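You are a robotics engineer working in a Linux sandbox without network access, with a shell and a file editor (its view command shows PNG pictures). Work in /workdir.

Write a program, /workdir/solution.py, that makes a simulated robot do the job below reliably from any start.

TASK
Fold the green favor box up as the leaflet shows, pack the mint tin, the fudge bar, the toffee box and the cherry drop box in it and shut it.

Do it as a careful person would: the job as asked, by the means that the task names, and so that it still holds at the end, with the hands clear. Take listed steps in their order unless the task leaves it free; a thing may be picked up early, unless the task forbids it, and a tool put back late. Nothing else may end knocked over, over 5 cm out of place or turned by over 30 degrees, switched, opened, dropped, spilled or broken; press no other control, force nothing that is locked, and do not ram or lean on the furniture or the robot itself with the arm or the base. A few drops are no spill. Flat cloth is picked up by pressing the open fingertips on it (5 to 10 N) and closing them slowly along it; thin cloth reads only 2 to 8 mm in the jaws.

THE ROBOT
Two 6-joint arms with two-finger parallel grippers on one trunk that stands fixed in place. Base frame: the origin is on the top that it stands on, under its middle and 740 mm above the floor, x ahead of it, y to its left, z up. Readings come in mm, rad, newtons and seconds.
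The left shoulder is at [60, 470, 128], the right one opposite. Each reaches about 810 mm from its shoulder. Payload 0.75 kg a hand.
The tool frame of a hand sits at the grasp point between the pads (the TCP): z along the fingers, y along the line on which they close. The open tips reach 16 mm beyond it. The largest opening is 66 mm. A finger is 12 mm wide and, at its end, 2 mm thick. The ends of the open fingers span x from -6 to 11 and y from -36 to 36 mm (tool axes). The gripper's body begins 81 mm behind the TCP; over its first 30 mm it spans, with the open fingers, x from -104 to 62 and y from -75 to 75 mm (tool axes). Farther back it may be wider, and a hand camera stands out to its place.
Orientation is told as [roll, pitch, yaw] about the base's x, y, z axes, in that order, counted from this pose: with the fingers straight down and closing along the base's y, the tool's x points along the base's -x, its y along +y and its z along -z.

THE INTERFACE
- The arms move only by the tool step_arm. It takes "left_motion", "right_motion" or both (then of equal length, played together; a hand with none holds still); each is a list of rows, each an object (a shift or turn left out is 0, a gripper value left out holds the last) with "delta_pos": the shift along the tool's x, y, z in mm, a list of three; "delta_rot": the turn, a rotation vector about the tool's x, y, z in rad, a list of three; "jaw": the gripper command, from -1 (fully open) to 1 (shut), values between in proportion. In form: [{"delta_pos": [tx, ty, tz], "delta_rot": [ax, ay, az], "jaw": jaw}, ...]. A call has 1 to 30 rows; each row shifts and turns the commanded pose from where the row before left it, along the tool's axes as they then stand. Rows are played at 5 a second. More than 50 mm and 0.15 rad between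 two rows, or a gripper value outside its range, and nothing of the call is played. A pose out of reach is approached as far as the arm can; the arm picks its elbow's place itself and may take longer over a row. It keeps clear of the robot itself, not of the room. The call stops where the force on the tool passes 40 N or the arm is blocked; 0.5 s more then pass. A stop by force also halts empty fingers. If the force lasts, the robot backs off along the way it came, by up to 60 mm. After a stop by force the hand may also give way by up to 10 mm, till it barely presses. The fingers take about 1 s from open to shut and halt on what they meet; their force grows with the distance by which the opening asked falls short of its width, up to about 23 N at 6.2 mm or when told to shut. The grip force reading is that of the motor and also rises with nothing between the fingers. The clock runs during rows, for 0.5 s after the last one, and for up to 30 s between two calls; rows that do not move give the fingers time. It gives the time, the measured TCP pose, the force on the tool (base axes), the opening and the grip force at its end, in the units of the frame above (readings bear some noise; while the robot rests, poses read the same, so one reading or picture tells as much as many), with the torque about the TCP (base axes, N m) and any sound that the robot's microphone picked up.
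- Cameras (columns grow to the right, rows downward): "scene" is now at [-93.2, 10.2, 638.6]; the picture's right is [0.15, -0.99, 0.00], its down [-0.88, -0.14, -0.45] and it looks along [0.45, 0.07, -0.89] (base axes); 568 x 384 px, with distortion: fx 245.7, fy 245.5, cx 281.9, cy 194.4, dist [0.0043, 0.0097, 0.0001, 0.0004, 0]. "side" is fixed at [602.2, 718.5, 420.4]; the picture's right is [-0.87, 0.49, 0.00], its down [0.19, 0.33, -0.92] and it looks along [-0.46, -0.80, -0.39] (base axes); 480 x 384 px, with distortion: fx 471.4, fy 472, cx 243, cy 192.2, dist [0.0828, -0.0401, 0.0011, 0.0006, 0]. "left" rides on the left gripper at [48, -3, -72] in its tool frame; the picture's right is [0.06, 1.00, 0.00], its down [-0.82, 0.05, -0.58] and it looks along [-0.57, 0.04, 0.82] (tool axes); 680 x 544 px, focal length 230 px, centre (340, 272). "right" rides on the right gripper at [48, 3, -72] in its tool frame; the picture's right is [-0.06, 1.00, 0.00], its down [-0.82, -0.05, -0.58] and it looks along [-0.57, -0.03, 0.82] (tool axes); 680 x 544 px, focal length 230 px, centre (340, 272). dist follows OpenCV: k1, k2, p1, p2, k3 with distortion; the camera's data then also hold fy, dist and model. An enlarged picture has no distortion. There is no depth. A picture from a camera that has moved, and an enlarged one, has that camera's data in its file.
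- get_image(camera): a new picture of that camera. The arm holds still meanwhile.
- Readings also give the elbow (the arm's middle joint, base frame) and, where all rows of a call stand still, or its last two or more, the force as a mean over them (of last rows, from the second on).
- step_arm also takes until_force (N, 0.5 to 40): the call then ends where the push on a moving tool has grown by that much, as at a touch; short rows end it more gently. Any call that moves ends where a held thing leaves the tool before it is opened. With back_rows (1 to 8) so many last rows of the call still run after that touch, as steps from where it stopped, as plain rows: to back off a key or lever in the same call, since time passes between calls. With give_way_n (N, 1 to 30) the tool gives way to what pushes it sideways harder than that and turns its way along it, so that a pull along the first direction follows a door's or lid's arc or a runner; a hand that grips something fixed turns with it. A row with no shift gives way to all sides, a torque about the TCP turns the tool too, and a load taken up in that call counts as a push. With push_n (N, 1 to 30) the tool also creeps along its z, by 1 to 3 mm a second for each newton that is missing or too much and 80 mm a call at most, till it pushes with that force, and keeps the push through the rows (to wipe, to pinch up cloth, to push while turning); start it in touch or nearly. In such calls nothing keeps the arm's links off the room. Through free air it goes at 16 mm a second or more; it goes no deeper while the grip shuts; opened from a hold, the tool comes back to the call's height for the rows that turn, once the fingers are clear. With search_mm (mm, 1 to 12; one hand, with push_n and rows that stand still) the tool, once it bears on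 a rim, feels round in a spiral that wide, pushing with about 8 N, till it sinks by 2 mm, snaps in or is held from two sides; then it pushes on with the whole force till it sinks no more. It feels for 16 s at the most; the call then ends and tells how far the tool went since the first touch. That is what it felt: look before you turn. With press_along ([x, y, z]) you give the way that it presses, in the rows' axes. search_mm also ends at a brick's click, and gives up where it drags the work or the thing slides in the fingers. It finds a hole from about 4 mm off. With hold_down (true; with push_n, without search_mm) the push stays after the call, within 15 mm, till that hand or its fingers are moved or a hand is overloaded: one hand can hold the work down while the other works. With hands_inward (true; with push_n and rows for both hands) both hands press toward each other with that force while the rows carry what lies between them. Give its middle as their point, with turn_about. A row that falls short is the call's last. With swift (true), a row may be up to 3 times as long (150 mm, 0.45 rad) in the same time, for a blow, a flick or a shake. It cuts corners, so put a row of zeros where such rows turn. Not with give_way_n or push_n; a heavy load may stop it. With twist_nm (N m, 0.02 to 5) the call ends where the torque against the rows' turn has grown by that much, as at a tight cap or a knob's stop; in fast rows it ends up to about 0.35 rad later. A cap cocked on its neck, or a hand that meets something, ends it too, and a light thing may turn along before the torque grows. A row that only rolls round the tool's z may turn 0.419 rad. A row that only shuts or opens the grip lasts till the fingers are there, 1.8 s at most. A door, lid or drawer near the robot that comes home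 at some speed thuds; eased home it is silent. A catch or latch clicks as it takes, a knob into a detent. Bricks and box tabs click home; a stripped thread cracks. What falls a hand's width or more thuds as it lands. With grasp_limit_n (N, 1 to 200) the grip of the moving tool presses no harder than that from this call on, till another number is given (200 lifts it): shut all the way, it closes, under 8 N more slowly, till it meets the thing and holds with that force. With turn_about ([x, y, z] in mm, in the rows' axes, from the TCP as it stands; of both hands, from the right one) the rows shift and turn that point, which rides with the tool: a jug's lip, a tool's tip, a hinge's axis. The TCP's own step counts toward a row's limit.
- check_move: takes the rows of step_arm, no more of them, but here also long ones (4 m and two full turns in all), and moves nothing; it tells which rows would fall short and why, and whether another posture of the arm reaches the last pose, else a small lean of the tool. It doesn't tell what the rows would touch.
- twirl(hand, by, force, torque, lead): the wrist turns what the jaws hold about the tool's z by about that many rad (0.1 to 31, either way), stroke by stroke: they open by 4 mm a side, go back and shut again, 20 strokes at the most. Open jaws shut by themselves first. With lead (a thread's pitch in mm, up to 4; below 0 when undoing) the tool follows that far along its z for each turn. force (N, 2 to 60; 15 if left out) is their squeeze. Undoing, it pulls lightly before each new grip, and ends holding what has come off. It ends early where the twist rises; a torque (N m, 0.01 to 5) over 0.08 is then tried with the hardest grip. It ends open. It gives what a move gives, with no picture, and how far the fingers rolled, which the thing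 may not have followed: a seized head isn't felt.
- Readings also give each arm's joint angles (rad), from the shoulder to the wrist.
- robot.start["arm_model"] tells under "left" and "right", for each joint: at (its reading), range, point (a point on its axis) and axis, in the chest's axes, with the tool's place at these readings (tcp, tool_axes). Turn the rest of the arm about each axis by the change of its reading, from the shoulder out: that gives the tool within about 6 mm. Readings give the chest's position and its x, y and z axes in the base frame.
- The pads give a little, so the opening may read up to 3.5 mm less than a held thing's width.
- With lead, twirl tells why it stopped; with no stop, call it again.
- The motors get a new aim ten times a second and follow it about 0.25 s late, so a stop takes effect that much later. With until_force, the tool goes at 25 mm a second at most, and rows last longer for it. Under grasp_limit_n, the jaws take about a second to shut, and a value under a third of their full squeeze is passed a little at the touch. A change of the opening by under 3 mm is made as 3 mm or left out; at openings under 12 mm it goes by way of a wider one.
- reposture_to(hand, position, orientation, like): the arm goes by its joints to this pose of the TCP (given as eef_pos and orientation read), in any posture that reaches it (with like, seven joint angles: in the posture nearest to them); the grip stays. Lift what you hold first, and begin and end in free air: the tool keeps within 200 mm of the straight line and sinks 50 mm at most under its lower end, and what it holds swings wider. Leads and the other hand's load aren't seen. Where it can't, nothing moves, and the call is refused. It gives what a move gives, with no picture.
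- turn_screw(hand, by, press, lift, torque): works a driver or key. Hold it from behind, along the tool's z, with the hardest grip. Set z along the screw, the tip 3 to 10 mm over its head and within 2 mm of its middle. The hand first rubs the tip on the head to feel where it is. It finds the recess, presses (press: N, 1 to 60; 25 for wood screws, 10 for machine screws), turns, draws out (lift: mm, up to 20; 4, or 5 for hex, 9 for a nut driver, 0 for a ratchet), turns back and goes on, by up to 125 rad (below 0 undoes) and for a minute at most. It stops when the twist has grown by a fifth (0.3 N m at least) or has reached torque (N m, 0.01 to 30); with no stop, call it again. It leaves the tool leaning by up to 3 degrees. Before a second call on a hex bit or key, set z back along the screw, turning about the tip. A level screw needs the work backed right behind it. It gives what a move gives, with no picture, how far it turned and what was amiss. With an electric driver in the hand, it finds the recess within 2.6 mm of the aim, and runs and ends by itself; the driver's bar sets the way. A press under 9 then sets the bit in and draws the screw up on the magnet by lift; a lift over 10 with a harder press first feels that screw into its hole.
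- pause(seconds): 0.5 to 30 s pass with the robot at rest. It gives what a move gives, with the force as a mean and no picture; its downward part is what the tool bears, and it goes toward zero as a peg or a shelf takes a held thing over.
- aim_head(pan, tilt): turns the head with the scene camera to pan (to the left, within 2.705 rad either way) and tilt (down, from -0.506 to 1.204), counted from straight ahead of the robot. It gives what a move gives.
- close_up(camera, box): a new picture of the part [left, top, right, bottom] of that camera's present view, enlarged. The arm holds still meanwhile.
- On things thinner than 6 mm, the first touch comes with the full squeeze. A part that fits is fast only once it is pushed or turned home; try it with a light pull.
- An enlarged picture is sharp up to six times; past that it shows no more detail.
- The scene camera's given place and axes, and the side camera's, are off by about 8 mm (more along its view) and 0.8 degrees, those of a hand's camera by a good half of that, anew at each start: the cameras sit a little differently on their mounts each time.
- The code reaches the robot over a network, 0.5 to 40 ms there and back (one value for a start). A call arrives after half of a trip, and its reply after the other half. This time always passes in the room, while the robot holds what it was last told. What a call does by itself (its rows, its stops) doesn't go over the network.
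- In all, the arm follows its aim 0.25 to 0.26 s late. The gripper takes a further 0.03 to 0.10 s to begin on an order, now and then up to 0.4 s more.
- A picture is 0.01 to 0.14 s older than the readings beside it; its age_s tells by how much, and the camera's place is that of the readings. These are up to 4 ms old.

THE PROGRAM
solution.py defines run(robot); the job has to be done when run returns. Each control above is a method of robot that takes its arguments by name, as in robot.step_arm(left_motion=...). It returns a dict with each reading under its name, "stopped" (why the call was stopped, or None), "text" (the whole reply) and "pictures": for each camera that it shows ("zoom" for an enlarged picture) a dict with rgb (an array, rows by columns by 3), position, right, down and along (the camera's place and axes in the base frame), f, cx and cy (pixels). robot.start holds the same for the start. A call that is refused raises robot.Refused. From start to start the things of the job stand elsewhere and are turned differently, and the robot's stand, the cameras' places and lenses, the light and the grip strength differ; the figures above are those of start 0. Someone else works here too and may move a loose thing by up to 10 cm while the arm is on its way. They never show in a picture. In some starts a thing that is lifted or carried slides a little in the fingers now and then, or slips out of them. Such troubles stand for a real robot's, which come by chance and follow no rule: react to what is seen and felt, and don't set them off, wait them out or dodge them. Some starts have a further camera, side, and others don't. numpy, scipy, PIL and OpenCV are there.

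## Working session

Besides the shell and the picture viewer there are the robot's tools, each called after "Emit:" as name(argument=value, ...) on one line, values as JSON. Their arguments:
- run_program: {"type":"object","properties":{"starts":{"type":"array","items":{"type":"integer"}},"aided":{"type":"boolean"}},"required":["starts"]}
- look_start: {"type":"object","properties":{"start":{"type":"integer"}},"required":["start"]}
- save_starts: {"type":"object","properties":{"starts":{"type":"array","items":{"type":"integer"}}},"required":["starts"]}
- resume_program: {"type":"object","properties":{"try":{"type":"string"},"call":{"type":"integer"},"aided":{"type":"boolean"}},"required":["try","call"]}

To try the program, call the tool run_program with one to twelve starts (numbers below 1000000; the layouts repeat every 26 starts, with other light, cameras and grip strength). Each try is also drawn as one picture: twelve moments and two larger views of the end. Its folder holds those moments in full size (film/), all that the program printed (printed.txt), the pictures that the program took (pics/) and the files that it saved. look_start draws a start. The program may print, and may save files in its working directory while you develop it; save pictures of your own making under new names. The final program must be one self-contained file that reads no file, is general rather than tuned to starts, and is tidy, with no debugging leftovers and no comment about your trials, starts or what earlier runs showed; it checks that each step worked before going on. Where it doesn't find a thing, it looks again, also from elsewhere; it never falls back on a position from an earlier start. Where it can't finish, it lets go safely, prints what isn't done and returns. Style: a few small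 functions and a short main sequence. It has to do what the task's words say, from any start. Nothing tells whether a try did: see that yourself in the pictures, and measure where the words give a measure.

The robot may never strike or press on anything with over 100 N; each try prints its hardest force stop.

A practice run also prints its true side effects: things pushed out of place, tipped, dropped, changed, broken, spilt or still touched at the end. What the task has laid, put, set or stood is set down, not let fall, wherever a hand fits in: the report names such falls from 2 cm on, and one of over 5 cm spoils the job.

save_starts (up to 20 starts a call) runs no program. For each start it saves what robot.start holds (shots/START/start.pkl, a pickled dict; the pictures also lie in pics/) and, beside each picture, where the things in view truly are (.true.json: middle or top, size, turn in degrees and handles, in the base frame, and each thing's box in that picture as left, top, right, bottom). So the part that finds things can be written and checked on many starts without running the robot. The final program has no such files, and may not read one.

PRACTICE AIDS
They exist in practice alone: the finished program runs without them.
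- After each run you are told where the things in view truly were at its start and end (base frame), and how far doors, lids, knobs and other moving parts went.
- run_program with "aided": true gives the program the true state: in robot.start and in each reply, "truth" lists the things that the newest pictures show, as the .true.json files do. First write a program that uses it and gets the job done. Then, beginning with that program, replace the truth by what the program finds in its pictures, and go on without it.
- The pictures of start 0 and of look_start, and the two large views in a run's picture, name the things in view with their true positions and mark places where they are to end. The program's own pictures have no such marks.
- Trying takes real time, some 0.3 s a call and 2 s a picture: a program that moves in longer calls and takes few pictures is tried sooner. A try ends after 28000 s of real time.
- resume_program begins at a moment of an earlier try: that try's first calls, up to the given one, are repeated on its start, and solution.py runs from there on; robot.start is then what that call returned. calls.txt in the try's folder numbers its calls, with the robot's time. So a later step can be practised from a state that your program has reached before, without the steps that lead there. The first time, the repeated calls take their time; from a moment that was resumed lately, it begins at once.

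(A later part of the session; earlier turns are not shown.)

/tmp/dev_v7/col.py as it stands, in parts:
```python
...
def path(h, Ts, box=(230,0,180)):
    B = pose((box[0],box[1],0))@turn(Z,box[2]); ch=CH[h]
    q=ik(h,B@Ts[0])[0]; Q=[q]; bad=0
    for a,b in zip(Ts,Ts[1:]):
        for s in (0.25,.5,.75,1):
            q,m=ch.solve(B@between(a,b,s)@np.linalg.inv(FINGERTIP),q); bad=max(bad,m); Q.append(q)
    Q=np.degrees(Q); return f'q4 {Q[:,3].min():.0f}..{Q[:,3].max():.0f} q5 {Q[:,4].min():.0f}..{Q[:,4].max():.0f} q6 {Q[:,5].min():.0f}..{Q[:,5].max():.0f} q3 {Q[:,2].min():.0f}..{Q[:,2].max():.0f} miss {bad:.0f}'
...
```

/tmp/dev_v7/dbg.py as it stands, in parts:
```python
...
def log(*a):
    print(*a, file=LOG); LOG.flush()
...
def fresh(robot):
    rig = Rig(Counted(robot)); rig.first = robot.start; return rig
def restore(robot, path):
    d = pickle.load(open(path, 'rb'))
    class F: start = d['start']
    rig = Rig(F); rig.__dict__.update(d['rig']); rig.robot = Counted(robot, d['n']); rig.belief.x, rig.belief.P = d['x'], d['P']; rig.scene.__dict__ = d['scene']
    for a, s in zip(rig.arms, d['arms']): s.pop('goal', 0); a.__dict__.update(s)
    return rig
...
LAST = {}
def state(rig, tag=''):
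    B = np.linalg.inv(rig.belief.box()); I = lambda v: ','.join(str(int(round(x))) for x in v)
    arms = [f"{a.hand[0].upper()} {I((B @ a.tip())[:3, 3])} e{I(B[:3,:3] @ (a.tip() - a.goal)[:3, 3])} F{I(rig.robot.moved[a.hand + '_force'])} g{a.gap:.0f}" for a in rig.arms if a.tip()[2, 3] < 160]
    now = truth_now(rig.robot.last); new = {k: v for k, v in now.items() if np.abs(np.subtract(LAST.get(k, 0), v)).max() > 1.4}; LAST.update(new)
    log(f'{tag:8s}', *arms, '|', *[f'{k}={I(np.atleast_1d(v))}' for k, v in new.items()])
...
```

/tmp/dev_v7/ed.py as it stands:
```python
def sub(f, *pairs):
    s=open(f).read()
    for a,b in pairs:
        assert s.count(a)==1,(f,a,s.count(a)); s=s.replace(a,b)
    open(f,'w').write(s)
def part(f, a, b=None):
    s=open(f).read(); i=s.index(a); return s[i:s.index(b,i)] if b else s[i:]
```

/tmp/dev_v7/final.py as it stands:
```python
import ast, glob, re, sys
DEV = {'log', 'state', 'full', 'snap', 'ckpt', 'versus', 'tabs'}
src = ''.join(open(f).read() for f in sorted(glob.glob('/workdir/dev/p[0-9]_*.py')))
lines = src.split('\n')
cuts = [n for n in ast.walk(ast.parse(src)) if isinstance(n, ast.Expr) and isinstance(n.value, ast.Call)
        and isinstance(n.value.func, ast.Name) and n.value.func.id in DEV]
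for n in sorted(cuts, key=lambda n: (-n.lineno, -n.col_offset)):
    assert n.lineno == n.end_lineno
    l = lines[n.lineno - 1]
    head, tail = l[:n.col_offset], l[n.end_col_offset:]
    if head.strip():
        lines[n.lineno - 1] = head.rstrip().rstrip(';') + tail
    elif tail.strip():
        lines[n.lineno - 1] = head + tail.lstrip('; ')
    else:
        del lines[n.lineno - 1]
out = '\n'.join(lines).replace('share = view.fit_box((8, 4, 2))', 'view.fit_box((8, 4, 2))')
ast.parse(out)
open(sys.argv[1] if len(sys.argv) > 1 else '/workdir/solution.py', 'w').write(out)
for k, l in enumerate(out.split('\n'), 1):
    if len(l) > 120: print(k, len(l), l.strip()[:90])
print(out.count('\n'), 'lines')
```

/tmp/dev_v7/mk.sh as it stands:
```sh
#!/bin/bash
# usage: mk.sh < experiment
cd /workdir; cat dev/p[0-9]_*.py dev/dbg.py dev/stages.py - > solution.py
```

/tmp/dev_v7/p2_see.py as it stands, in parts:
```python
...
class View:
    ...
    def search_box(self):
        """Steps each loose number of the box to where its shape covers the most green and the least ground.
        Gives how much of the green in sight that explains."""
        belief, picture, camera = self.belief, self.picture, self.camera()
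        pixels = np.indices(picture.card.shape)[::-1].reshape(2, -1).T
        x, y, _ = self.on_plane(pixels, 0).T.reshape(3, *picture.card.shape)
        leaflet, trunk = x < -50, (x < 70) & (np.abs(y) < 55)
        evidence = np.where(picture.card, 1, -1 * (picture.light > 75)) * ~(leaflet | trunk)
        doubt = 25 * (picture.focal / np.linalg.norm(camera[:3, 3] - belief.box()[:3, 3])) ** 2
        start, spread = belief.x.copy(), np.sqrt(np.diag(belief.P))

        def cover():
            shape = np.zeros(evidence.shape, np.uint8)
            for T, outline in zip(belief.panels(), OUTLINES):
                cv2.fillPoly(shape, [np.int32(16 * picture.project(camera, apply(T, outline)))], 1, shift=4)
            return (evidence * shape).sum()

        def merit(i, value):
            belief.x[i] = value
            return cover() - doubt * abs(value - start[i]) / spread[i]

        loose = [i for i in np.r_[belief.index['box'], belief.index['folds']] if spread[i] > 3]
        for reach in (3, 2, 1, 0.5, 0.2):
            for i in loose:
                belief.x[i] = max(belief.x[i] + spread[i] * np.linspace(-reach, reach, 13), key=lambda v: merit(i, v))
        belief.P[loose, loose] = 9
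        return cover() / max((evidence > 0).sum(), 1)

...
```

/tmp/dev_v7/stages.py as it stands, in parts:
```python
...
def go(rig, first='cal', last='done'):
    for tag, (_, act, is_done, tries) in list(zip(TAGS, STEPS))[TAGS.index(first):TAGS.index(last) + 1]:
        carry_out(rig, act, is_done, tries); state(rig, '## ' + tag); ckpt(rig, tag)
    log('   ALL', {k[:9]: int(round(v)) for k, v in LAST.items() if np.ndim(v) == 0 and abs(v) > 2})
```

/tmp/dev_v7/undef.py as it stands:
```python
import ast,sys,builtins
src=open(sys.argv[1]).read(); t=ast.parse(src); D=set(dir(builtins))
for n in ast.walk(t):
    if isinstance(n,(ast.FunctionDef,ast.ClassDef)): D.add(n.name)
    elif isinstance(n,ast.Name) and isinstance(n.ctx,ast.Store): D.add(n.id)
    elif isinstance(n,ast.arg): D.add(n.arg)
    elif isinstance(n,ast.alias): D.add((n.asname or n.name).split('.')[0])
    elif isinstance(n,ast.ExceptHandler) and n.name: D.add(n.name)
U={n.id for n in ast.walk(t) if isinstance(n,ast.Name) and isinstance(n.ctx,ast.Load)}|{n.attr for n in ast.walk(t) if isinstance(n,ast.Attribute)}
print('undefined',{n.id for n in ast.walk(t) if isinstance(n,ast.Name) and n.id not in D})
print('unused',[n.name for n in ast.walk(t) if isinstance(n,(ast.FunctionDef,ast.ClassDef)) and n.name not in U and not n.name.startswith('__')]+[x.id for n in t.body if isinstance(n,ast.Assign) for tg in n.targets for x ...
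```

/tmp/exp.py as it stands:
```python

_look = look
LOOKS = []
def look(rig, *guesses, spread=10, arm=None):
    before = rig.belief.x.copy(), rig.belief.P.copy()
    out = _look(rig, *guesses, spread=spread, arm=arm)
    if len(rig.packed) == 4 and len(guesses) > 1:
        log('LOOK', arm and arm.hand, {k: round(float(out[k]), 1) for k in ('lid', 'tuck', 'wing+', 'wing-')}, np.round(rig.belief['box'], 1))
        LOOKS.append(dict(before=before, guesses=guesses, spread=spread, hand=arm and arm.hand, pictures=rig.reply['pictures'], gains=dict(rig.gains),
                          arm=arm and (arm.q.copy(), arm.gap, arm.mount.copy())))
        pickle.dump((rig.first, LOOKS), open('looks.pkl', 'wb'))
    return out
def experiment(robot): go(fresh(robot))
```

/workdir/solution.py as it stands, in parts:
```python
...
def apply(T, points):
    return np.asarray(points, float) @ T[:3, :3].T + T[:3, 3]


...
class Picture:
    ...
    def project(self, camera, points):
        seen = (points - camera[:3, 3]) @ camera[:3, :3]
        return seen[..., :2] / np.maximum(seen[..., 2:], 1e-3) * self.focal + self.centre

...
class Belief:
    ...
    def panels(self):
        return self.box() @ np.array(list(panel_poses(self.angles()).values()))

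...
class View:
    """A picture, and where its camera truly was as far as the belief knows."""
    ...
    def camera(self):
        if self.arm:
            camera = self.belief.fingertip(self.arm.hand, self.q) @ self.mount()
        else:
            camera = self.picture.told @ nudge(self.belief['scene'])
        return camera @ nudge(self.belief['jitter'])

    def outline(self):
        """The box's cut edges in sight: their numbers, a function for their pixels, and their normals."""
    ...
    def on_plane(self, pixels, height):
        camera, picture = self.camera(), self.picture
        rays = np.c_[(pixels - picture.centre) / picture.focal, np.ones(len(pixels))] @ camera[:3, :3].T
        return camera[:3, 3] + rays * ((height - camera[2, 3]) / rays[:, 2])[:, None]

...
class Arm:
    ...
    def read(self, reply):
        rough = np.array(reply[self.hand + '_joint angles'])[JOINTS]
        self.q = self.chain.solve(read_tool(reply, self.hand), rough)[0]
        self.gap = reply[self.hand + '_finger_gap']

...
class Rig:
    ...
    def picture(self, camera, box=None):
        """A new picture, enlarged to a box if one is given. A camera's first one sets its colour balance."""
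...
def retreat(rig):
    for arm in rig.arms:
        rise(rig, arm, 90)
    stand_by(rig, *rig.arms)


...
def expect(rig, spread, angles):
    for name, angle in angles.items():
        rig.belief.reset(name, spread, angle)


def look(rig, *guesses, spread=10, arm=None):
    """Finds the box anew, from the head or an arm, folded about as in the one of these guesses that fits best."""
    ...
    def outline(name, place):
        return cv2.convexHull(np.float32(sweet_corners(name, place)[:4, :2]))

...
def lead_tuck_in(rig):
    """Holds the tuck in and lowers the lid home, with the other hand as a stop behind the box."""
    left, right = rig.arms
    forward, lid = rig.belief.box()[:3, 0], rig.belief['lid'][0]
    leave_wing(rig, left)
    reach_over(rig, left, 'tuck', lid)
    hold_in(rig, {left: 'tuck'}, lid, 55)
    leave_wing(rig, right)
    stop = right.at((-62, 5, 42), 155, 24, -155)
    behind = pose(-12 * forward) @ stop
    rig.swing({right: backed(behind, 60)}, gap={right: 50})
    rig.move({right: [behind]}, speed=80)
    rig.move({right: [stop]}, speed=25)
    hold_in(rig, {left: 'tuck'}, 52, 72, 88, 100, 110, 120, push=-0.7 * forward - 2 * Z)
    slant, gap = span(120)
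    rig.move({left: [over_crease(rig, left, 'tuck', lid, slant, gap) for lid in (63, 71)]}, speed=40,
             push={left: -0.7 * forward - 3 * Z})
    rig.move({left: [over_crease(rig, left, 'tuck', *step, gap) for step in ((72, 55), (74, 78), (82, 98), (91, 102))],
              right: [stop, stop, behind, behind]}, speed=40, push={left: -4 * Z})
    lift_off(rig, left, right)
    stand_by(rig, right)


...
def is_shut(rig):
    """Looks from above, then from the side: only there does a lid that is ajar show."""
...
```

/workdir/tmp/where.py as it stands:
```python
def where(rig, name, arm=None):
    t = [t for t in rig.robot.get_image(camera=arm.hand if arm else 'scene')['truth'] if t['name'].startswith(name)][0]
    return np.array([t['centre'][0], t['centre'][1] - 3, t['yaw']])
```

Emit:
run_program(starts=[559238], aided=true)

```text
start 559238: the program ran to its end; ended at 888 s after 557 calls; force stops 0; side effects: none; picture: runs/095_start559238/film.png
truly, at the start (base frame, mm): green favor box middle [177.0, -7.0, 2.0], turned 73.0 degrees; mint tin middle [242.0, -267.0, 9.0], turned 24.0 degrees; green favor box inside top [173.0, -6.0, 3.0], turned 73.0 degrees; fudge bar middle [23.0, -182.0, 9.0], turned -178.0 degrees; toffee box middle [217.0, 301.0, 9.0], turned 11.0 degrees; cherry drop box middle [103.0, 346.0, 9.0], turned 11.0 degrees; green favor box front wall middle [254.0, -30.0, 2.0], turned to 0.0 degrees (shut 90.0, open 0.0); green favor box left front ear middle [220.0, -138.0, 2.0], turned to -0.0 degrees (shut 90.0, open 0.0); green favor box right inner wall middle [228.0, 165.0, 2.0], turned to 0.0 degrees (shut 90.0, open 0.0); green favor box right wall top middle [220.0, 137.0, 2.0], turned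 to 0.0 degrees (shut 90.0, open 0.0); green favor box right front ear middle [285.0, 79.0, 2.0], turned to -0.0 degrees (shut 90.0, open 0.0); green favor box right outer wall middle [211.0, 108.0, 2.0], turned to -0.0 degrees (shut 90.0, open 0.0); green favor box left outer wall middle [142.0, -122.0, 2.0], turned to -0.0 degrees (shut 90.0, open 0.0); green favor box left wall top middle [134.0, -150.0, 2.0], turned to 0.0 degrees (shut 90.0, open 0.0); green favor box left inner wall middle [126.0, -178.0, 2.0], turned to 0.0 degrees (shut 90.0, open 0.0); green favor box right back ear middle [133.0, 125.0, 2.0], turned to 0.0 degrees (shut 90.0, open 0.0)
truly, at the end (base frame, mm): green favor box middle [243.0, 0.0, 2.0], turned -95.0 degrees; mint tin middle [271.0, -45.0, 12.0], turned 85.0 degrees; green favor box inside top [247.0, 0.0, 3.0], turned -95.0 degrees; fudge bar middle [281.0, 35.0, 12.0], turned 85.0 degrees; toffee box middle [239.0, 45.0, 12.0], turned 85.0 degrees; cherry drop box middle [229.0, -35.0, 12.0], turned 85.0 degrees; green favor box left wall top middle [252.0, 90.0, 55.0], turned to 89.2 degrees (shut 90.0, open 0.0); green favor box right wall top middle [234.0, -89.0, 55.0], turned to 88.9 degrees (shut 90.0, open 0.0); green favor box left outer wall middle [252.0, 94.0, 28.0], turned to 89.5 degrees (shut 90.0, open 0.0); green favor box left back ear middle [281.0, 87.0, 26.0], turned to 89.5 degrees (shut 90.0, open 0.0); green favor box right back ear middle [264.0, -92.0, 26.0], turned to 89.5 degrees (shut 90.0, open 0.0); green favor box left inner wall middle [251.0, 86.0, 29.0], turned to 90.0 degrees (shut 90.0, open 0.0); green favor box left lid wing middle [251.0, 82.0, 33.0], turned to 88.8 degrees (shut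 90.0, open 0.0); green favor box right outer wall middle [234.0, -93.0, 28.0], turned to 89.5 degrees (shut 90.0, open 0.0); green favor box left front ear middle [221.0, 93.0, 27.0], turned to 89.5 degrees (shut 90.0, open 0.0); green favor box right inner wall middle [235.0, -86.0, 29.0], turned to 90.4 degrees (shut 90.0, open 0.0)
truly, parts that move: green favor box front wall turns from 90 (shut) to 0 (open) degrees: 0 at the start, 0 to 149.3 on the way, 89.1 at the end; green favor box left front ear turns from 90 (shut) to 0 (open) degrees: -0 at the start, -38.5 to 153.6 on the way, 89.5 at the end; green favor box right inner wall turns from 90 (shut) to 0 (open) degrees: 0 at the start, 0 to 110.1 on the way, 90.4 at the end; green favor box right wall top turns from 90 (shut) to 0 (open) degrees: 0 at the start, 0 to 99.1 on the way, 88.9 at the end; green favor box right front ear turns from 90 (shut) to 0 (open) degrees: -0 at the start, -38.5 to 153.2 on the way, 89.5 at the end; green favor box right outer wall turns from 90 (shut) to 0 (open) degrees: -0 at the start, -0 to 90.5 on the way, 89.5 at the end; green favor box left outer wall turns from 90 (shut) to 0 (open) degrees: -0 at the start, -0 to 90.5 on the way, 89.5 at the end; green favor box left wall top turns from 90 (shut) to 0 (open) degrees: 0 at the start, 0 to 99.2 on the way, 89.2 at the end
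Trouble: the cherry drop box had to be drawn clear first
```

```bash
cd /workdir && cp /tmp/final_v8.py solution.py; grep -n "LOOK\|NOT DONE\|Trace\|Error\|CKPT" runs/095_start559238/log.txt | cut -c1-200
```

```text
15:CKPT cal call 24 t 29.8
39:CKPT clear call 82 t 89.9
45:CKPT square call 97 t 109.8
50:CKPT front call 111 t 151.9
55:CKPT turned call 120 t 175.7
73:CKPT back call 152 t 239.0
94:CKPT ears call 199 t 341.1
126:CKPT sides call 261 t 443.3
135:CKPT locked call 275 t 476.5
148:CKPT mint call 307 t 507.6
161:CKPT fudge call 345 t 550.3
173:CKPT toffee call 377 t 580.7
189:NOT DONE
201:CKPT cherry call 448 t 647.7
222:CKPT wings call 489 t 746.0
245:LOOK None {'lid': 89.9, 'tuck': 88.0, 'wing+': 88.0, 'wing-': 88.0} [ 240.7    3.3    0.    -0.     0.  -185.2]
247:LOOK left {'lid': 80.2, 'tuck': 88.0, 'wing+': 88.0, 'wing-': 88.0} [ 238.4    1.6    0.    -0.     0.  -185.4]
248:NOT DONE
252:LOOK None {'lid': 103.4, 'tuck': 88.0, 'wing+': 88.0, 'wing-': 59.3} [ 240.1    2.7    0.    -0.     0.  -185.3]
254:LOOK left {'lid': 79.5, 'tuck': 88.0, 'wing+': 88.0, 'wing-': 88.0} [ 236.1    2.2    0.    -0.     0.  -186.8]
255:NOT DONE
259:LOOK None {'lid': 59.3, 'tuck': 55.0, 'wing+': 88.0, 'wing-': 78.8} [ 239.9    3.     0.    -0.     0.  -185.2]
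261:LOOK left {'lid': 81.6, 'tuck': 88.0, 'wing+': 88.0, 'wing-': 88.0} [ 238.5    1.9    0.    -0.     0.  -184.8]
262:NOT DONE
266:LOOK None {'lid': 97.9, 'tuck': 88.0, 'wing+': 88.0, 'wing-': 75.0} [ 239.6    3.5    0.    -0.     0.  -185.3]
268:LOOK left {'lid': 81.2, 'tuck': 88.0, 'wing+': 88.0, 'wing-': 88.0} [ 237.5    2.1    0.    -0.     0.  -185.3]
269:NOT DONE
270:Traceback (most recent call last):
```

```bash
cd /workdir && cat > /tmp/rl.py <<'E'
import sys, pickle, numpy as np, cv2, importlib.util
sys.path.insert(0,'/workdir')
import solution as S
def load(path):
    first, looks = pickle.load(open(path,'rb'))
    class R: start=first
    return S.Rig(R), looks
def setup(rig, L):
    rig.belief.x, rig.belief.P = (p.copy() for p in L['before'])
    arm = rig.left if L['hand'] else None
    if arm: arm.q, arm.gap, arm.mount = L['arm']
    data = L['pictures']['left' if arm else 'zoom']; pic = S.Picture(data, L['gains']['left' if arm else 'scene'])
    views=[]
    def mk(*a): views.append(S.View(rig.belief, pic, arm)); return views[-1]
    rig.hand_view = rig.scene_view = mk
    return arm, views
def draw(view):
    im = np.uint8(np.clip(255*(view.picture.rgb[..., ::-1]/255)**.7,0,255)); k=3
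    im = cv2.resize(im,None,fx=k,fy=k,interpolation=cv2.INTER_CUBIC)
    for c in cv2.findContours(cv2.resize(np.uint8(view.picture.card),None,fx=k,fy=k,interpolation=cv2.INTER_NEAREST),cv2.RETR_LIST,cv2.CHAIN_APPROX_NONE)[0]: cv2.drawContours(im,[c],0,(255,0,0),1)
    for u,v in view.outline()[1](): cv2.circle(im,(int(k*u+1),int(k*v+1)),2,(0,0,255),-1)
    return im
if __name__=='__main__':
    rig, looks = load('/workdir/runs/095_start559238/looks.pkl')
    L=looks[1]; arm, views = setup(rig, L)
    print(L['gains'])
    ims=[]
    fb=S.View.fit_box
    def fit_box(self, r):
        print('searched', self.belief['lid'], self.belief['box']); ims.append(draw(self)[330:900,720:1420]); out=fb(self,r); print('fit',out, self.belief['lid'], self.belief['box']); ims.append(draw(self)[330:900,720:1420])
    S.View.fit_box=fit_box
    S.look(rig,*L['guesses'],spread=L['spread'],arm=arm)
    cv2.imwrite('/workdir/tmp/v.png',np.hstack(ims))
E
python3 /tmp/rl.py
```

```text
{'scene': array([1.2743502 , 1.06727791, 0.97061282]), 'left': array([1.0207044 , 1.00429708, 0.99714678]), 'right': array([1.17561644, 1.16417621, 1.13795558])}
searched [80.2] [ 2.38241727e+02  9.89318647e-01  2.83159167e-03 -5.45126568e-04
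  1.23638183e-03 -1.85467755e+02]
fit 0.41025641025641024 [80.2] [ 2.38354915e+02  1.56344824e+00  2.81054515e-03 -5.08945709e-04
  1.26829668e-03 -1.85435072e+02]
```

View /workdir/tmp/v.png

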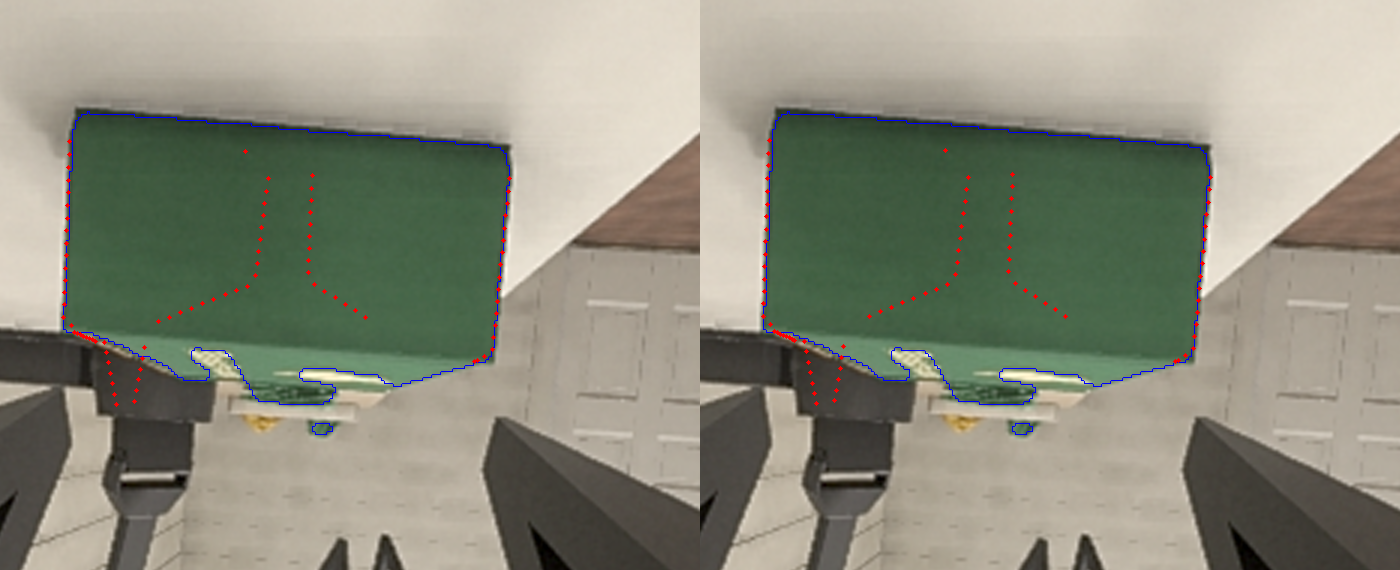

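```bash
cd /workdir && grep -n "search_box\|arm=rig\|arm=arm" solution.py; ls runs/*/ck_wings.pkl | tail -5; cat > /tmp/rl2.py <<'E'
import sys; sys.path.insert(0,'/tmp')
from rl import *
import glob, json
from scipy.optimize import minimize
def evid(view, new):
    p=view.picture; px=np.indices(p.card.shape)[::-1].reshape(2,-1).T
    x,y,_=view.on_plane(px,0).T.reshape(3,*p.card.shape); aside=(x<-50)|((x<70)&(np.abs(y)<55))
    return np.where(p.card,1*~aside,-1) if new else np.where(p.card,1,-1*(p.light>75))*~aside
def cover(view, ev):
    shape=np.zeros(ev.shape,np.uint8); cam=view.camera()
    for T,o in zip(view.belief.panels(),S.OUTLINES): cv2.fillPoly(shape,[np.int32(16*view.picture.project(cam,S.apply(T,o)))],1,shift=4)
    return (ev*shape).sum()
rig, looks = load('/workdir/runs/095_start559238/looks.pkl')
for L in looks[1::2]:
    arm, views = setup(rig, L); S.look(rig,*L['guesses'],spread=L['spread'],arm=arm); v=views[-1]
    for new in (0,1):
        ev=evid(v,new); out=[]
        for lid in (70,75,80,83,86,88,90,93,96):
            rig.belief.x[rig.belief.index['lid']]=lid; out.append(int(cover(v,ev)))
        print(new,np.array(out)-out[6])
E
python3 /tmp/rl2.py
```

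```text
459:    def search_box(self):
882:            fits.append((view.search_box(), belief.x, belief.P))
1623:        look(rig, *lowered, spread=6, arm=rig.left)
runs/085_start1012/ck_wings.pkl
runs/085_start1013/ck_wings.pkl
runs/085_start1029/ck_wings.pkl
runs/085_start800001/ck_wings.pkl
runs/095_start559238/ck_wings.pkl
0 [-285    8   87   68   38   15    0  -14  -17]
1 [-1601 -1019  -582  -402  -213  -118     0     4     1]
0 [-380    7   90   78   52   19    0  -18  -22]
1 [-1688  -976  -561  -358  -192   -88     0    31    27]
0 [-314  -24   82   72   42   18    0  -16  -20]
1 [-1607 -1029  -591  -389  -216  -114     0    15    11]
0 [-317  -22   87   78   54   20    0   -6  -13]
1 [-1613 -1041  -585  -378  -208   -84     0    41    34]
```

```bash
cd /workdir && python3 - <<'E'
import sys; sys.path.insert(0,'/workdir/dev')
from ed import sub
import os; os.chdir('/workdir/dev')
sub('p2_see.py',
("""* ~(leaflet | trunk)
""","""* ~(leaflet | trunk)
        if self.arm:
            # From close by nothing hides the box, so what is dark is ground as well.
            evidence[~picture.card] = -1
"""))
E
python3 dev/final.py; python3 dev/undef.py solution.py; diff /tmp/final_v8.py solution.py; cp solution.py /tmp/final_v9.py
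cat > /tmp/rl3.py <<'E'
import sys; sys.path.insert(0,'/tmp')
from rl import *
rig, looks = load('/workdir/runs/095_start559238/looks.pkl')
for L in looks[1::2]:
    arm, views = setup(rig, L); a=S.look(rig,*L['guesses'],spread=L['spread'],arm=arm); print({k: round(float(a[k]), 1) for k in ('lid', 'tuck', 'wing+', 'wing-')})
E
python3 /tmp/rl3.py
python3 - <<'E'
s=open('/tmp/exp.py').read()
s=s.replace("def experiment(robot): go(fresh(robot))",'''def experiment(robot):
    rig = restore(robot, '/workdir/runs/095_start559238/ck_wings.pkl')
    expect(rig, 3, {'lid': 52, 'wing+': 90, 'wing-': 90})
    lead_tuck_in(rig); retreat(rig); state(rig, 'ajar'); log('TRUE', LAST)
    log('SHUT?', is_shut(rig))
    go(rig, 'done')
''')
open('/tmp/exp2.py','w').write(s)
E
dev/mk.sh < /tmp/exp2.py; sed -i 's/(82, 98), (91, 102))\]/(76, 90), (78, 98))]/; s/push={left: -4 \* Z}); full(rig, .shut.)/push={left: -0.5 * Z})/' solution.py; grep -n -A1 "(76, 90)" solution.py
```

```text
1687 lines
undefined set()
unused ['run']
466a467,469
>         if self.arm:
>             # From close by nothing hides the box, so what is dark is ground as well.
>             evidence[~picture.card] = -1
{'lid': 91.3, 'tuck': 65.6, 'wing+': 88.0, 'wing-': 88.0}
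{'lid': 93.5, 'tuck': 64.5, 'wing+': 88.0, 'wing-': 88.0}
{'lid': 93.9, 'tuck': 64.8, 'wing+': 88.0, 'wing-': 88.0}
{'lid': 92.5, 'tuck': 66.0, 'wing+': 88.0, 'wing-': 88.0}
1604:    rig.move({left: [over_crease(rig, left, 'tuck', *step, gap) for step in ((72, 55), (74, 78), (76, 90), (78, 98))],
1605-              right: [stop, stop, behind, behind]}, speed=40, push={left: -0.5 * Z})
```

Emit:
resume_program(try="095_start559238", call=489, aided=true)

```text
start 559238: the program ran to its end; ended at 827 s after 37 calls; force stops 0; side effects: none; picture: runs/096_start559238/film.png
truly, at the start (base frame, mm): green favor box middle [177.0, -7.0, 2.0], turned 73.0 degrees; mint tin middle [242.0, -267.0, 9.0], turned 24.0 degrees; green favor box inside top [173.0, -6.0, 3.0], turned 73.0 degrees; fudge bar middle [23.0, -182.0, 9.0], turned -178.0 degrees; toffee box middle [217.0, 301.0, 9.0], turned 11.0 degrees; cherry drop box middle [103.0, 346.0, 9.0], turned 11.0 degrees; green favor box front wall middle [254.0, -30.0, 2.0], turned to 0.0 degrees (shut 90.0, open 0.0); green favor box left front ear middle [220.0, -138.0, 2.0], turned to -0.0 degrees (shut 90.0, open 0.0); green favor box right inner wall middle [228.0, 165.0, 2.0], turned to 0.0 degrees (shut 90.0, open 0.0); green favor box right wall top middle [220.0, 137.0, 2.0], turned to 0.0 degrees (shut 90.0, open 0.0); green favor box right front ear middle [285.0, 79.0, 2.0], turned to -0.0 degrees (shut 90.0, open 0.0); green favor box right outer wall middle [211.0, 108.0, 2.0], turned to -0.0 degrees (shut 90.0, open 0.0); green favor box left outer wall middle [142.0, -122.0, 2.0], turned to -0.0 degrees (shut 90.0, open 0.0); green favor box left wall top middle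 [134.0, -150.0, 2.0], turned to 0.0 degrees (shut 90.0, open 0.0); green favor box left inner wall middle [126.0, -178.0, 2.0], turned to 0.0 degrees (shut 90.0, open 0.0); green favor box right back ear middle [133.0, 125.0, 2.0], turned to 0.0 degrees (shut 90.0, open 0.0)
truly, at the end (base frame, mm): green favor box middle [244.0, -2.0, 2.0], turned -95.0 degrees; mint tin middle [271.0, -47.0, 12.0], turned 85.0 degrees; green favor box inside top [247.0, -2.0, 3.0], turned -95.0 degrees; fudge bar middle [282.0, 32.0, 12.0], turned 85.0 degrees; toffee box middle [239.0, 42.0, 12.0], turned 85.0 degrees; cherry drop box middle [229.0, -38.0, 12.0], turned 85.0 degrees; green favor box left wall top middle [252.0, 88.0, 55.0], turned to 89.2 degrees (shut 90.0, open 0.0); green favor box right wall top middle [235.0, -92.0, 55.0], turned to 88.9 degrees (shut 90.0, open 0.0); green favor box left outer wall middle [252.0, 91.0, 28.0], turned to 89.5 degrees (shut 90.0, open 0.0); green favor box right back ear middle [265.0, -94.0, 26.0], turned to 89.5 degrees (shut 90.0, open 0.0); green favor box left back ear middle [282.0, 85.0, 26.0], turned to 89.5 degrees (shut 90.0, open 0.0); green favor box left inner wall middle [251.0, 84.0, 29.0], turned to 90.0 degrees (shut 90.0, open 0.0); green favor box left lid wing middle [251.0, 80.0, 34.0], turned to 88.7 degrees (shut 90.0, open 0.0); green favor box right outer wall middle [235.0, -95.0, 28.0], turned to 89.5 degrees (shut 90.0, open 0.0); green favor box left front ear middle [221.0, 91.0, 27.0], turned to 89.5 degrees (shut 90.0, open 0.0); green favor box right inner wall middle [236.0, -88.0, 29.0], turned to 90.4 degrees (shut 90.0, open 0.0)
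truly, parts that move: green favor box front wall turns from 90 (shut) to 0 (open) degrees: 0 at the start, 0 to 149.3 on the way, 89.4 at the end; green favor box left front ear turns from 90 (shut) to 0 (open) degrees: -0 at the start, -38.5 to 153.6 on the way, 89.5 at the end; green favor box right inner wall turns from 90 (shut) to 0 (open) degrees: 0 at the start, 0 to 110.1 on the way, 90.4 at the end; green favor box right wall top turns from 90 (shut) to 0 (open) degrees: 0 at the start, 0 to 99.1 on the way, 88.9 at the end; green favor box right front ear turns from 90 (shut) to 0 (open) degrees: -0 at the start, -38.5 to 153.2 on the way, 89.5 at the end; green favor box right outer wall turns from 90 (shut) to 0 (open) degrees: -0 at the start, -0 to 90.5 on the way, 89.5 at the end; green favor box left outer wall turns from 90 (shut) to 0 (open) degrees: -0 at the start, -0 to 90.5 on the way, 89.5 at the end; green favor box left wall top turns from 90 (shut) to 0 (open) degrees: 0 at the start, 0 to 99.2 on the way, 89.2 at the end
```

```bash
cd /workdir && cp /tmp/final_v9.py solution.py; cut -c1-330 runs/096*/log.txt | grep -v "^in \|^over\|^let go"
```

```text
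  CLOSE {('r', 'hand'): (2, 'cam', '3/9')}
stop     L 30,-1,110 e2,-1,0 F3,-4,0 g51 R -63,5,41 e-1,0,-1 F7,8,-3 g50 | back ear-=90
off      L 32,-1,150 e-1,-1,-1 F0,1,-4 g30 R -77,5,114 e-3,0,2 F0,-1,-2 g50 | box=243,-2,2,-185,0 mint =271,-47,12,85 tuck flap=102
  CLOSE {('r', 'hand'): (-1, 'f+u', '0/11')}
ajar     |
TRUE {'box': (243.0, -2.0, 2.0, -185.0, 0), 'mint ': (271.0, -47.0, 12.0, 85.0), 'fudge': (281.0, 33.0, 12.0, 85.0), 'toffe': (238.0, 42.0, 12.0, 85.0), 'cherr': (229.0, -37.0, 12.0, 85.0), 'wing+': 87.5, 'wing-': 87.6, 'top+': 88.9, 'top-': 89.3, 'inner+': 90.3, 'outer+': 89.5, 'inner-': 90.0, 'front ear+': 89.5, 'outer-': 89.5
look [88.8 88.8 88.5 87.5 75.8 75. ] 0.19 [ 237.2    0.  -185. ] {'lid': 90, 'tuck': 88, 'wing+': 88, 'wing-': 88}
LOOK None {'lid': 90.3, 'tuck': 88.0, 'wing+': 88.0, 'wing-': 88.0} [ 237.2    0.     0.    -0.     0.  -185. ]
look [95.8 95.2 94.9] 0.34 [ 235.5    0.1 -187.2] {'lid': 75, 'tuck': 105, 'wing+': 88, 'wing-': 88}
LOOK left {'lid': 75.2, 'tuck': 105.0, 'wing+': 88.0, 'wing-': 88.0} [ 235.5    0.1    0.    -0.     0.  -187.2]
SHUT? [False]
press    L 38,-1,56 e3,-1,-1 F1,-4,5 g24 | tuck flap=90 lid=90
off      L 36,0,127 e1,0,1 F0,1,-4 g24 |
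look [83.5 83.5 83.5 82.3 70.2 69.7] 0.35 [ 241.3    1.2 -185.1] {'lid': 52, 'tuck': 55, 'wing+': 78, 'wing-': 79}
LOOK None {'lid': 51.9, 'tuck': 55.1, 'wing+': 78.2, 'wing-': 79.2} [ 241.3    1.2    0.    -0.     0.  -185.1]
look [92.4 92.4 91.8] 0.39 [ 241.3   -0.8 -183.2] {'lid': 91, 'tuck': 88, 'wing+': 88, 'wing-': 88}
LOOK left {'lid': 90.8, 'tuck': 88.0, 'wing+': 88.0, 'wing-': 88.0} [ 241.3   -0.8    0.    -0.     0.  -183.2]
## done  |
CKPT done call 526 t 826.5
   ALL {'wing+': 88, 'wing-': 88, 'top+': 89, 'top-': 89, 'inner+': 90, 'outer+': 90, 'inner-': 90, 'front ear': 90, 'outer-': 90, 'back ear+': 90, 'lid': 90, 'tuck flap': 90, 'front': 90, 'back': 91, 'back ear-': 90}
```

Emit:
run_program(starts=[559238,126466,162069,846341,836937,263141,508435,547823,239646,627862,375520,960999])

```text
start 559238: the program ran to its end; ended at 815 s after 536 calls; force stops 0; side effects: none; picture: runs/097_start559238/film.png
truly, at the start (base frame, mm): green favor box middle [177.0, -7.0, 2.0], turned 73.0 degrees; mint tin middle [242.0, -267.0, 9.0], turned 24.0 degrees; green favor box inside top [173.0, -6.0, 3.0], turned 73.0 degrees; fudge bar middle [23.0, -182.0, 9.0], turned -178.0 degrees; toffee box middle [217.0, 301.0, 9.0], turned 11.0 degrees; cherry drop box middle [103.0, 346.0, 9.0], turned 11.0 degrees; green favor box front wall middle [254.0, -30.0, 2.0], turned to 0.0 degrees (shut 90.0, open 0.0); green favor box left front ear middle [220.0, -138.0, 2.0], turned to -0.0 degrees (shut 90.0, open 0.0); green favor box right inner wall middle [228.0, 165.0, 2.0], turned to 0.0 degrees (shut 90.0, open 0.0); green favor box right wall top middle [220.0, 137.0, 2.0], turned to 0.0 degrees (shut 90.0, open 0.0); green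 favor box right front ear middle [285.0, 79.0, 2.0], turned to -0.0 degrees (shut 90.0, open 0.0); green favor box right outer wall middle [211.0, 108.0, 2.0], turned to -0.0 degrees (shut 90.0, open 0.0); green favor box left outer wall middle [142.0, -122.0, 2.0], turned to -0.0 degrees (shut 90.0, open 0.0); green favor box left wall top middle [134.0, -150.0, 2.0], turned to 0.0 degrees (shut 90.0, open 0.0); green favor box left inner wall middle [126.0, -178.0, 2.0], turned to 0.0 degrees (shut 90.0, open 0.0); green favor box right back ear middle [133.0, 125.0, 2.0], turned to 0.0 degrees (shut 90.0, open 0.0)
truly, at the end (base frame, mm): green favor box middle [243.0, 0.0, 2.0], turned -93.0 degrees; mint tin middle [273.0, -45.0, 12.0], turned 87.0 degrees; green favor box inside top [247.0, 0.0, 3.0], turned -93.0 degrees; fudge bar middle [280.0, 36.0, 12.0], turned 87.0 degrees; toffee box middle [237.0, 43.0, 12.0], turned 86.0 degrees; cherry drop box middle [230.0, -35.0, 12.0], turned 88.0 degrees; green favor box left wall top middle [247.0, 90.0, 55.0], turned to 91.0 degrees (shut 90.0, open 0.0); green favor box right wall top middle [238.0, -90.0, 55.0], turned to 90.3 degrees (shut 90.0, open 0.0); green favor box left outer wall middle [247.0, 93.0, 28.0], turned to 89.5 degrees (shut 90.0, open 0.0); green favor box left back ear middle [277.0, 88.0, 26.0], turned to 89.5 degrees (shut 90.0, open 0.0); green favor box right back ear middle [268.0, -92.0, 26.0], turned to 89.5 degrees (shut 90.0, open 0.0); green favor box left lid wing middle [246.0, 82.0, 34.0], turned to 88.7 degrees (shut 90.0, open 0.0); green favor box right outer wall middle [238.0, -94.0, 28.0], turned to 89.5 degrees (shut 90.0, open 0.0); green favor box left inner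 wall middle [247.0, 86.0, 28.0], turned to 88.2 degrees (shut 90.0, open 0.0); green favor box left front ear middle [216.0, 91.0, 27.0], turned to 89.5 degrees (shut 90.0, open 0.0); green favor box right inner wall middle [239.0, -86.0, 28.0], turned to 88.9 degrees (shut 90.0, open 0.0)
truly, parts that move: green favor box front wall turns from 90 (shut) to 0 (open) degrees: 0 at the start, 0 to 148.7 on the way, 89 at the end; green favor box left front ear turns from 90 (shut) to 0 (open) degrees: -0 at the start, -35.9 to 152.6 on the way, 89.5 at the end; green favor box right inner wall turns from 90 (shut) to 0 (open) degrees: 0 at the start, 0 to 100.1 on the way, 88.9 at the end; green favor box right wall top turns from 90 (shut) to 0 (open) degrees: 0 at the start, 0 to 99.2 on the way, 90.3 at the end; green favor box right front ear turns from 90 (shut) to 0 (open) degrees: -0 at the start, -35.9 to 154.5 on the way, 89.5 at the end; green favor box right outer wall turns from 90 (shut) to 0 (open) degrees: -0 at the start, -0 to 90.5 on the way, 89.5 at the end; green favor box left outer wall turns from 90 (shut) to 0 (open) degrees: -0 at the start, -0 to 90.5 on the way, 89.5 at the end; green favor box left wall top turns from 90 (shut) to 0 (open) degrees: 0 at the start, 0 to 99.2 on the way, 91 at the end
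Trouble: the cherry drop box had to be drawn clear first
The box is folded, packed and shut.

start 126466: the program ran to its end; ended at 782 s after 521 calls; force stops 0; side effects: none; picture: runs/097_start126466/film.png
truly, at the start (base frame, mm): green favor box middle [178.0, 5.0, 2.0], turned 67.0 degrees; mint tin middle [254.0, -356.0, 9.0], turned 57.0 degrees; green favor box inside top [174.0, 6.0, 3.0], turned 67.0 degrees; fudge bar middle [26.0, -249.0, 9.0], turned 147.0 degrees; toffee box middle [162.0, 310.0, 9.0], turned 91.0 degrees; cherry drop box middle [306.0, 250.0, 9.0], turned 17.0 degrees; green favor box right front ear middle [295.0, 78.0, 2.0], turned to -0.0 degrees (shut 90.0, open 0.0); green favor box right wall top middle [236.0, 143.0, 2.0], turned to 0.0 degrees (shut 90.0, open 0.0); green favor box right inner wall middle [248.0, 170.0, 2.0], turned to 0.0 degrees (shut 90.0, open 0.0); green favor box right outer wall middle [225.0, 115.0, 2.0], turned to -0.0 degrees (shut 90.0, open 0.0); green favor box front wall middle [252.0, -26.0, 2.0], turned to 0.0 degrees (shut 90.0, open 0.0); green favor box left front ear middle [207.0, -130.0, 2.0], turned to -0.0 degrees (shut 90.0, open 0.0); green favor box right back ear middle [149.0, 140.0, 2.0], turned to 0.0 degrees (shut 90.0, open 0.0); green favor box left outer wall middle [131.0, -106.0, 2.0], turned to -0.0 degrees (shut 90.0, open 0.0); green favor box back wall middle [104.0, 36.0, 2.0], turned to -0.0 degrees (shut 90.0, open 0.0); green favor box left wall top middle [119.0, -133.0, 2.0], turned to 0.0 degrees (shut 90.0, open 0.0)
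truly, at the end (base frame, mm): green favor box middle [231.0, 1.0, 2.0], turned -93.0 degrees; mint tin middle [260.0, -43.0, 12.0], turned 87.0 degrees; green favor box inside top [235.0, 1.0, 3.0], turned -93.0 degrees; fudge bar middle [268.0, 38.0, 12.0], turned 87.0 degrees; toffee box middle [222.0, 42.0, 12.0], turned 87.0 degrees; cherry drop box middle [216.0, -35.0, 12.0], turned 87.0 degrees; green favor box left wall top middle [235.0, 91.0, 55.0], turned to 89.9 degrees (shut 90.0, open 0.0); green favor box right wall top middle [226.0, -89.0, 55.0], turned to 90.1 degrees (shut 90.0, open 0.0); green favor box right back ear middle [256.0, -90.0, 26.0], turned to 89.5 degrees (shut 90.0, open 0.0); green favor box left outer wall middle [236.0, 94.0, 28.0], turned to 89.5 degrees (shut 90.0, open 0.0); green favor box left back ear middle [265.0, 89.0, 26.0], turned to 89.5 degrees (shut 90.0, open 0.0); green favor box right outer wall middle [226.0, -92.0, 28.0], turned to 89.5 degrees (shut 90.0, open 0.0); green favor box left inner wall middle [235.0, 87.0, 29.0], turned to 89.3 degrees (shut 90.0, open 0.0); green favor box left lid wing middle [235.0, 83.0, 33.0], turned to 88.8 degrees (shut 90.0, open 0.0); green favor box right inner wall middle [226.0, -85.0, 29.0], turned to 89.1 degrees (shut 90.0, open 0.0); green favor box right lid wing middle [226.0, -81.0, 33.0], turned to 88.8 degrees (shut 90.0, open 0.0)
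truly, parts that move: green favor box right front ear turns from 90 (shut) to 0 (open) degrees: -0 at the start, -28 to 159.6 on the way, 89.5 at the end; green favor box right wall top turns from 90 (shut) to 0 (open) degrees: 0 at the start, 0 to 98.6 on the way, 90.1 at the end; green favor box right inner wall turns from 90 (shut) to 0 (open) degrees: 0 at the start, 0 to 109.9 on the way, 89.1 at the end; green favor box right outer wall turns from 90 (shut) to 0 (open) degrees: -0 at the start, -0 to 90.5 on the way, 89.5 at the end; green favor box front wall turns from 90 (shut) to 0 (open) degrees: 0 at the start, 0 to 146.9 on the way, 89.1 at the end; green favor box left front ear turns from 90 (shut) to 0 (open) degrees: -0 at the start, -28 to 154.5 on the way, 89.5 at the end; green favor box right back ear turns from 90 (shut) to 0 (open) degrees: 0 at the start, -68.7 to 151.1 on the way, 89.5 at the end; green favor box left outer wall turns from 90 (shut) to 0 (open) degrees: -0 at the start, -0 to 90.5 on the way, 89.5 at the end
The box is folded, packed and shut.

start 162069: the program ran to its end; ended at 785 s after 530 calls; force stops 0; side effects: none; picture: runs/097_start162069/film.png
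truly, at the start (base frame, mm): green favor box middle [264.0, -20.0, 2.0], turned 66.0 degrees; mint tin middle [285.0, -310.0, 9.0], turned -92.0 degrees; green favor box inside top [260.0, -19.0, 3.0], turned 66.0 degrees; fudge bar middle [313.0, -438.0, 9.0], turned -135.0 degrees; toffee box middle [54.0, 249.0, 9.0], turned -58.0 degrees; cherry drop box middle [202.0, 362.0, 9.0], turned -98.0 degrees; green favor box right wall top middle [325.0, 117.0, 2.0], turned to 0.0 degrees (shut 90.0, open 0.0); green favor box right outer wall middle [313.0, 90.0, 2.0], turned to -0.0 degrees (shut 90.0, open 0.0); green favor box right inner wall middle [337.0, 144.0, 2.0], turned to 0.0 degrees (shut 90.0, open 0.0); green favor box right front ear middle [382.0, 51.0, 2.0], turned to -0.0 degrees (shut 90.0, open 0.0); green favor box left front ear middle [290.0, -156.0, 2.0], turned to -0.0 degrees (shut 90.0, open 0.0); green favor box right back ear middle [237.0, 116.0, 2.0], turned to 0.0 degrees (shut 90.0, open 0.0); green favor box front wall middle [337.0, -53.0, 2.0], turned to 0.0 degrees (shut 90.0, open 0.0); green favor box left outer wall middle [215.0, -130.0, 2.0], turned to -0.0 degrees (shut 90.0, open 0.0); green favor box back wall middle [190.0, 13.0, 2.0], turned to -0.0 degrees (shut 90.0, open 0.0); green favor box left wall top middle [203.0, -157.0, 2.0], turned to 0.0 degrees (shut 90.0, open 0.0)
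truly, at the end (base frame, mm): green favor box middle [243.0, -4.0, 2.0], turned -93.0 degrees; mint tin middle [273.0, -49.0, 12.0], turned -93.0 degrees; green favor box inside top [247.0, -4.0, 3.0], turned -93.0 degrees; fudge bar middle [280.0, 32.0, 12.0], turned -93.0 degrees; toffee box middle [236.0, 37.0, 12.0], turned -92.0 degrees; cherry drop box middle [230.0, -42.0, 12.0], turned -91.0 degrees; green favor box right wall top middle [238.0, -94.0, 54.0], turned to 91.2 degrees (shut 90.0, open 0.0); green favor box left wall top middle [247.0, 86.0, 55.0], turned to 90.9 degrees (shut 90.0, open 0.0); green favor box right back ear middle [268.0, -96.0, 26.0], turned to 89.5 degrees (shut 90.0, open 0.0); green favor box right outer wall middle [238.0, -98.0, 28.0], turned to 89.5 degrees (shut 90.0, open 0.0); green favor box left outer wall middle [247.0, 89.0, 28.0], turned to 89.5 degrees (shut 90.0, open 0.0); green favor box left back ear middle [277.0, 84.0, 26.0], turned to 89.5 degrees (shut 90.0, open 0.0); green favor box right lid wing middle [238.0, -87.0, 34.0], turned to 88.7 degrees (shut 90.0, open 0.0); green favor box right inner wall middle [239.0, -91.0, 28.0], turned to 88.1 degrees (shut 90.0, open 0.0); green favor box left lid wing middle [246.0, 78.0, 34.0], turned to 88.7 degrees (shut 90.0, open 0.0); green favor box left inner wall middle [247.0, 82.0, 28.0], turned to 88.3 degrees (shut 90.0, open 0.0)
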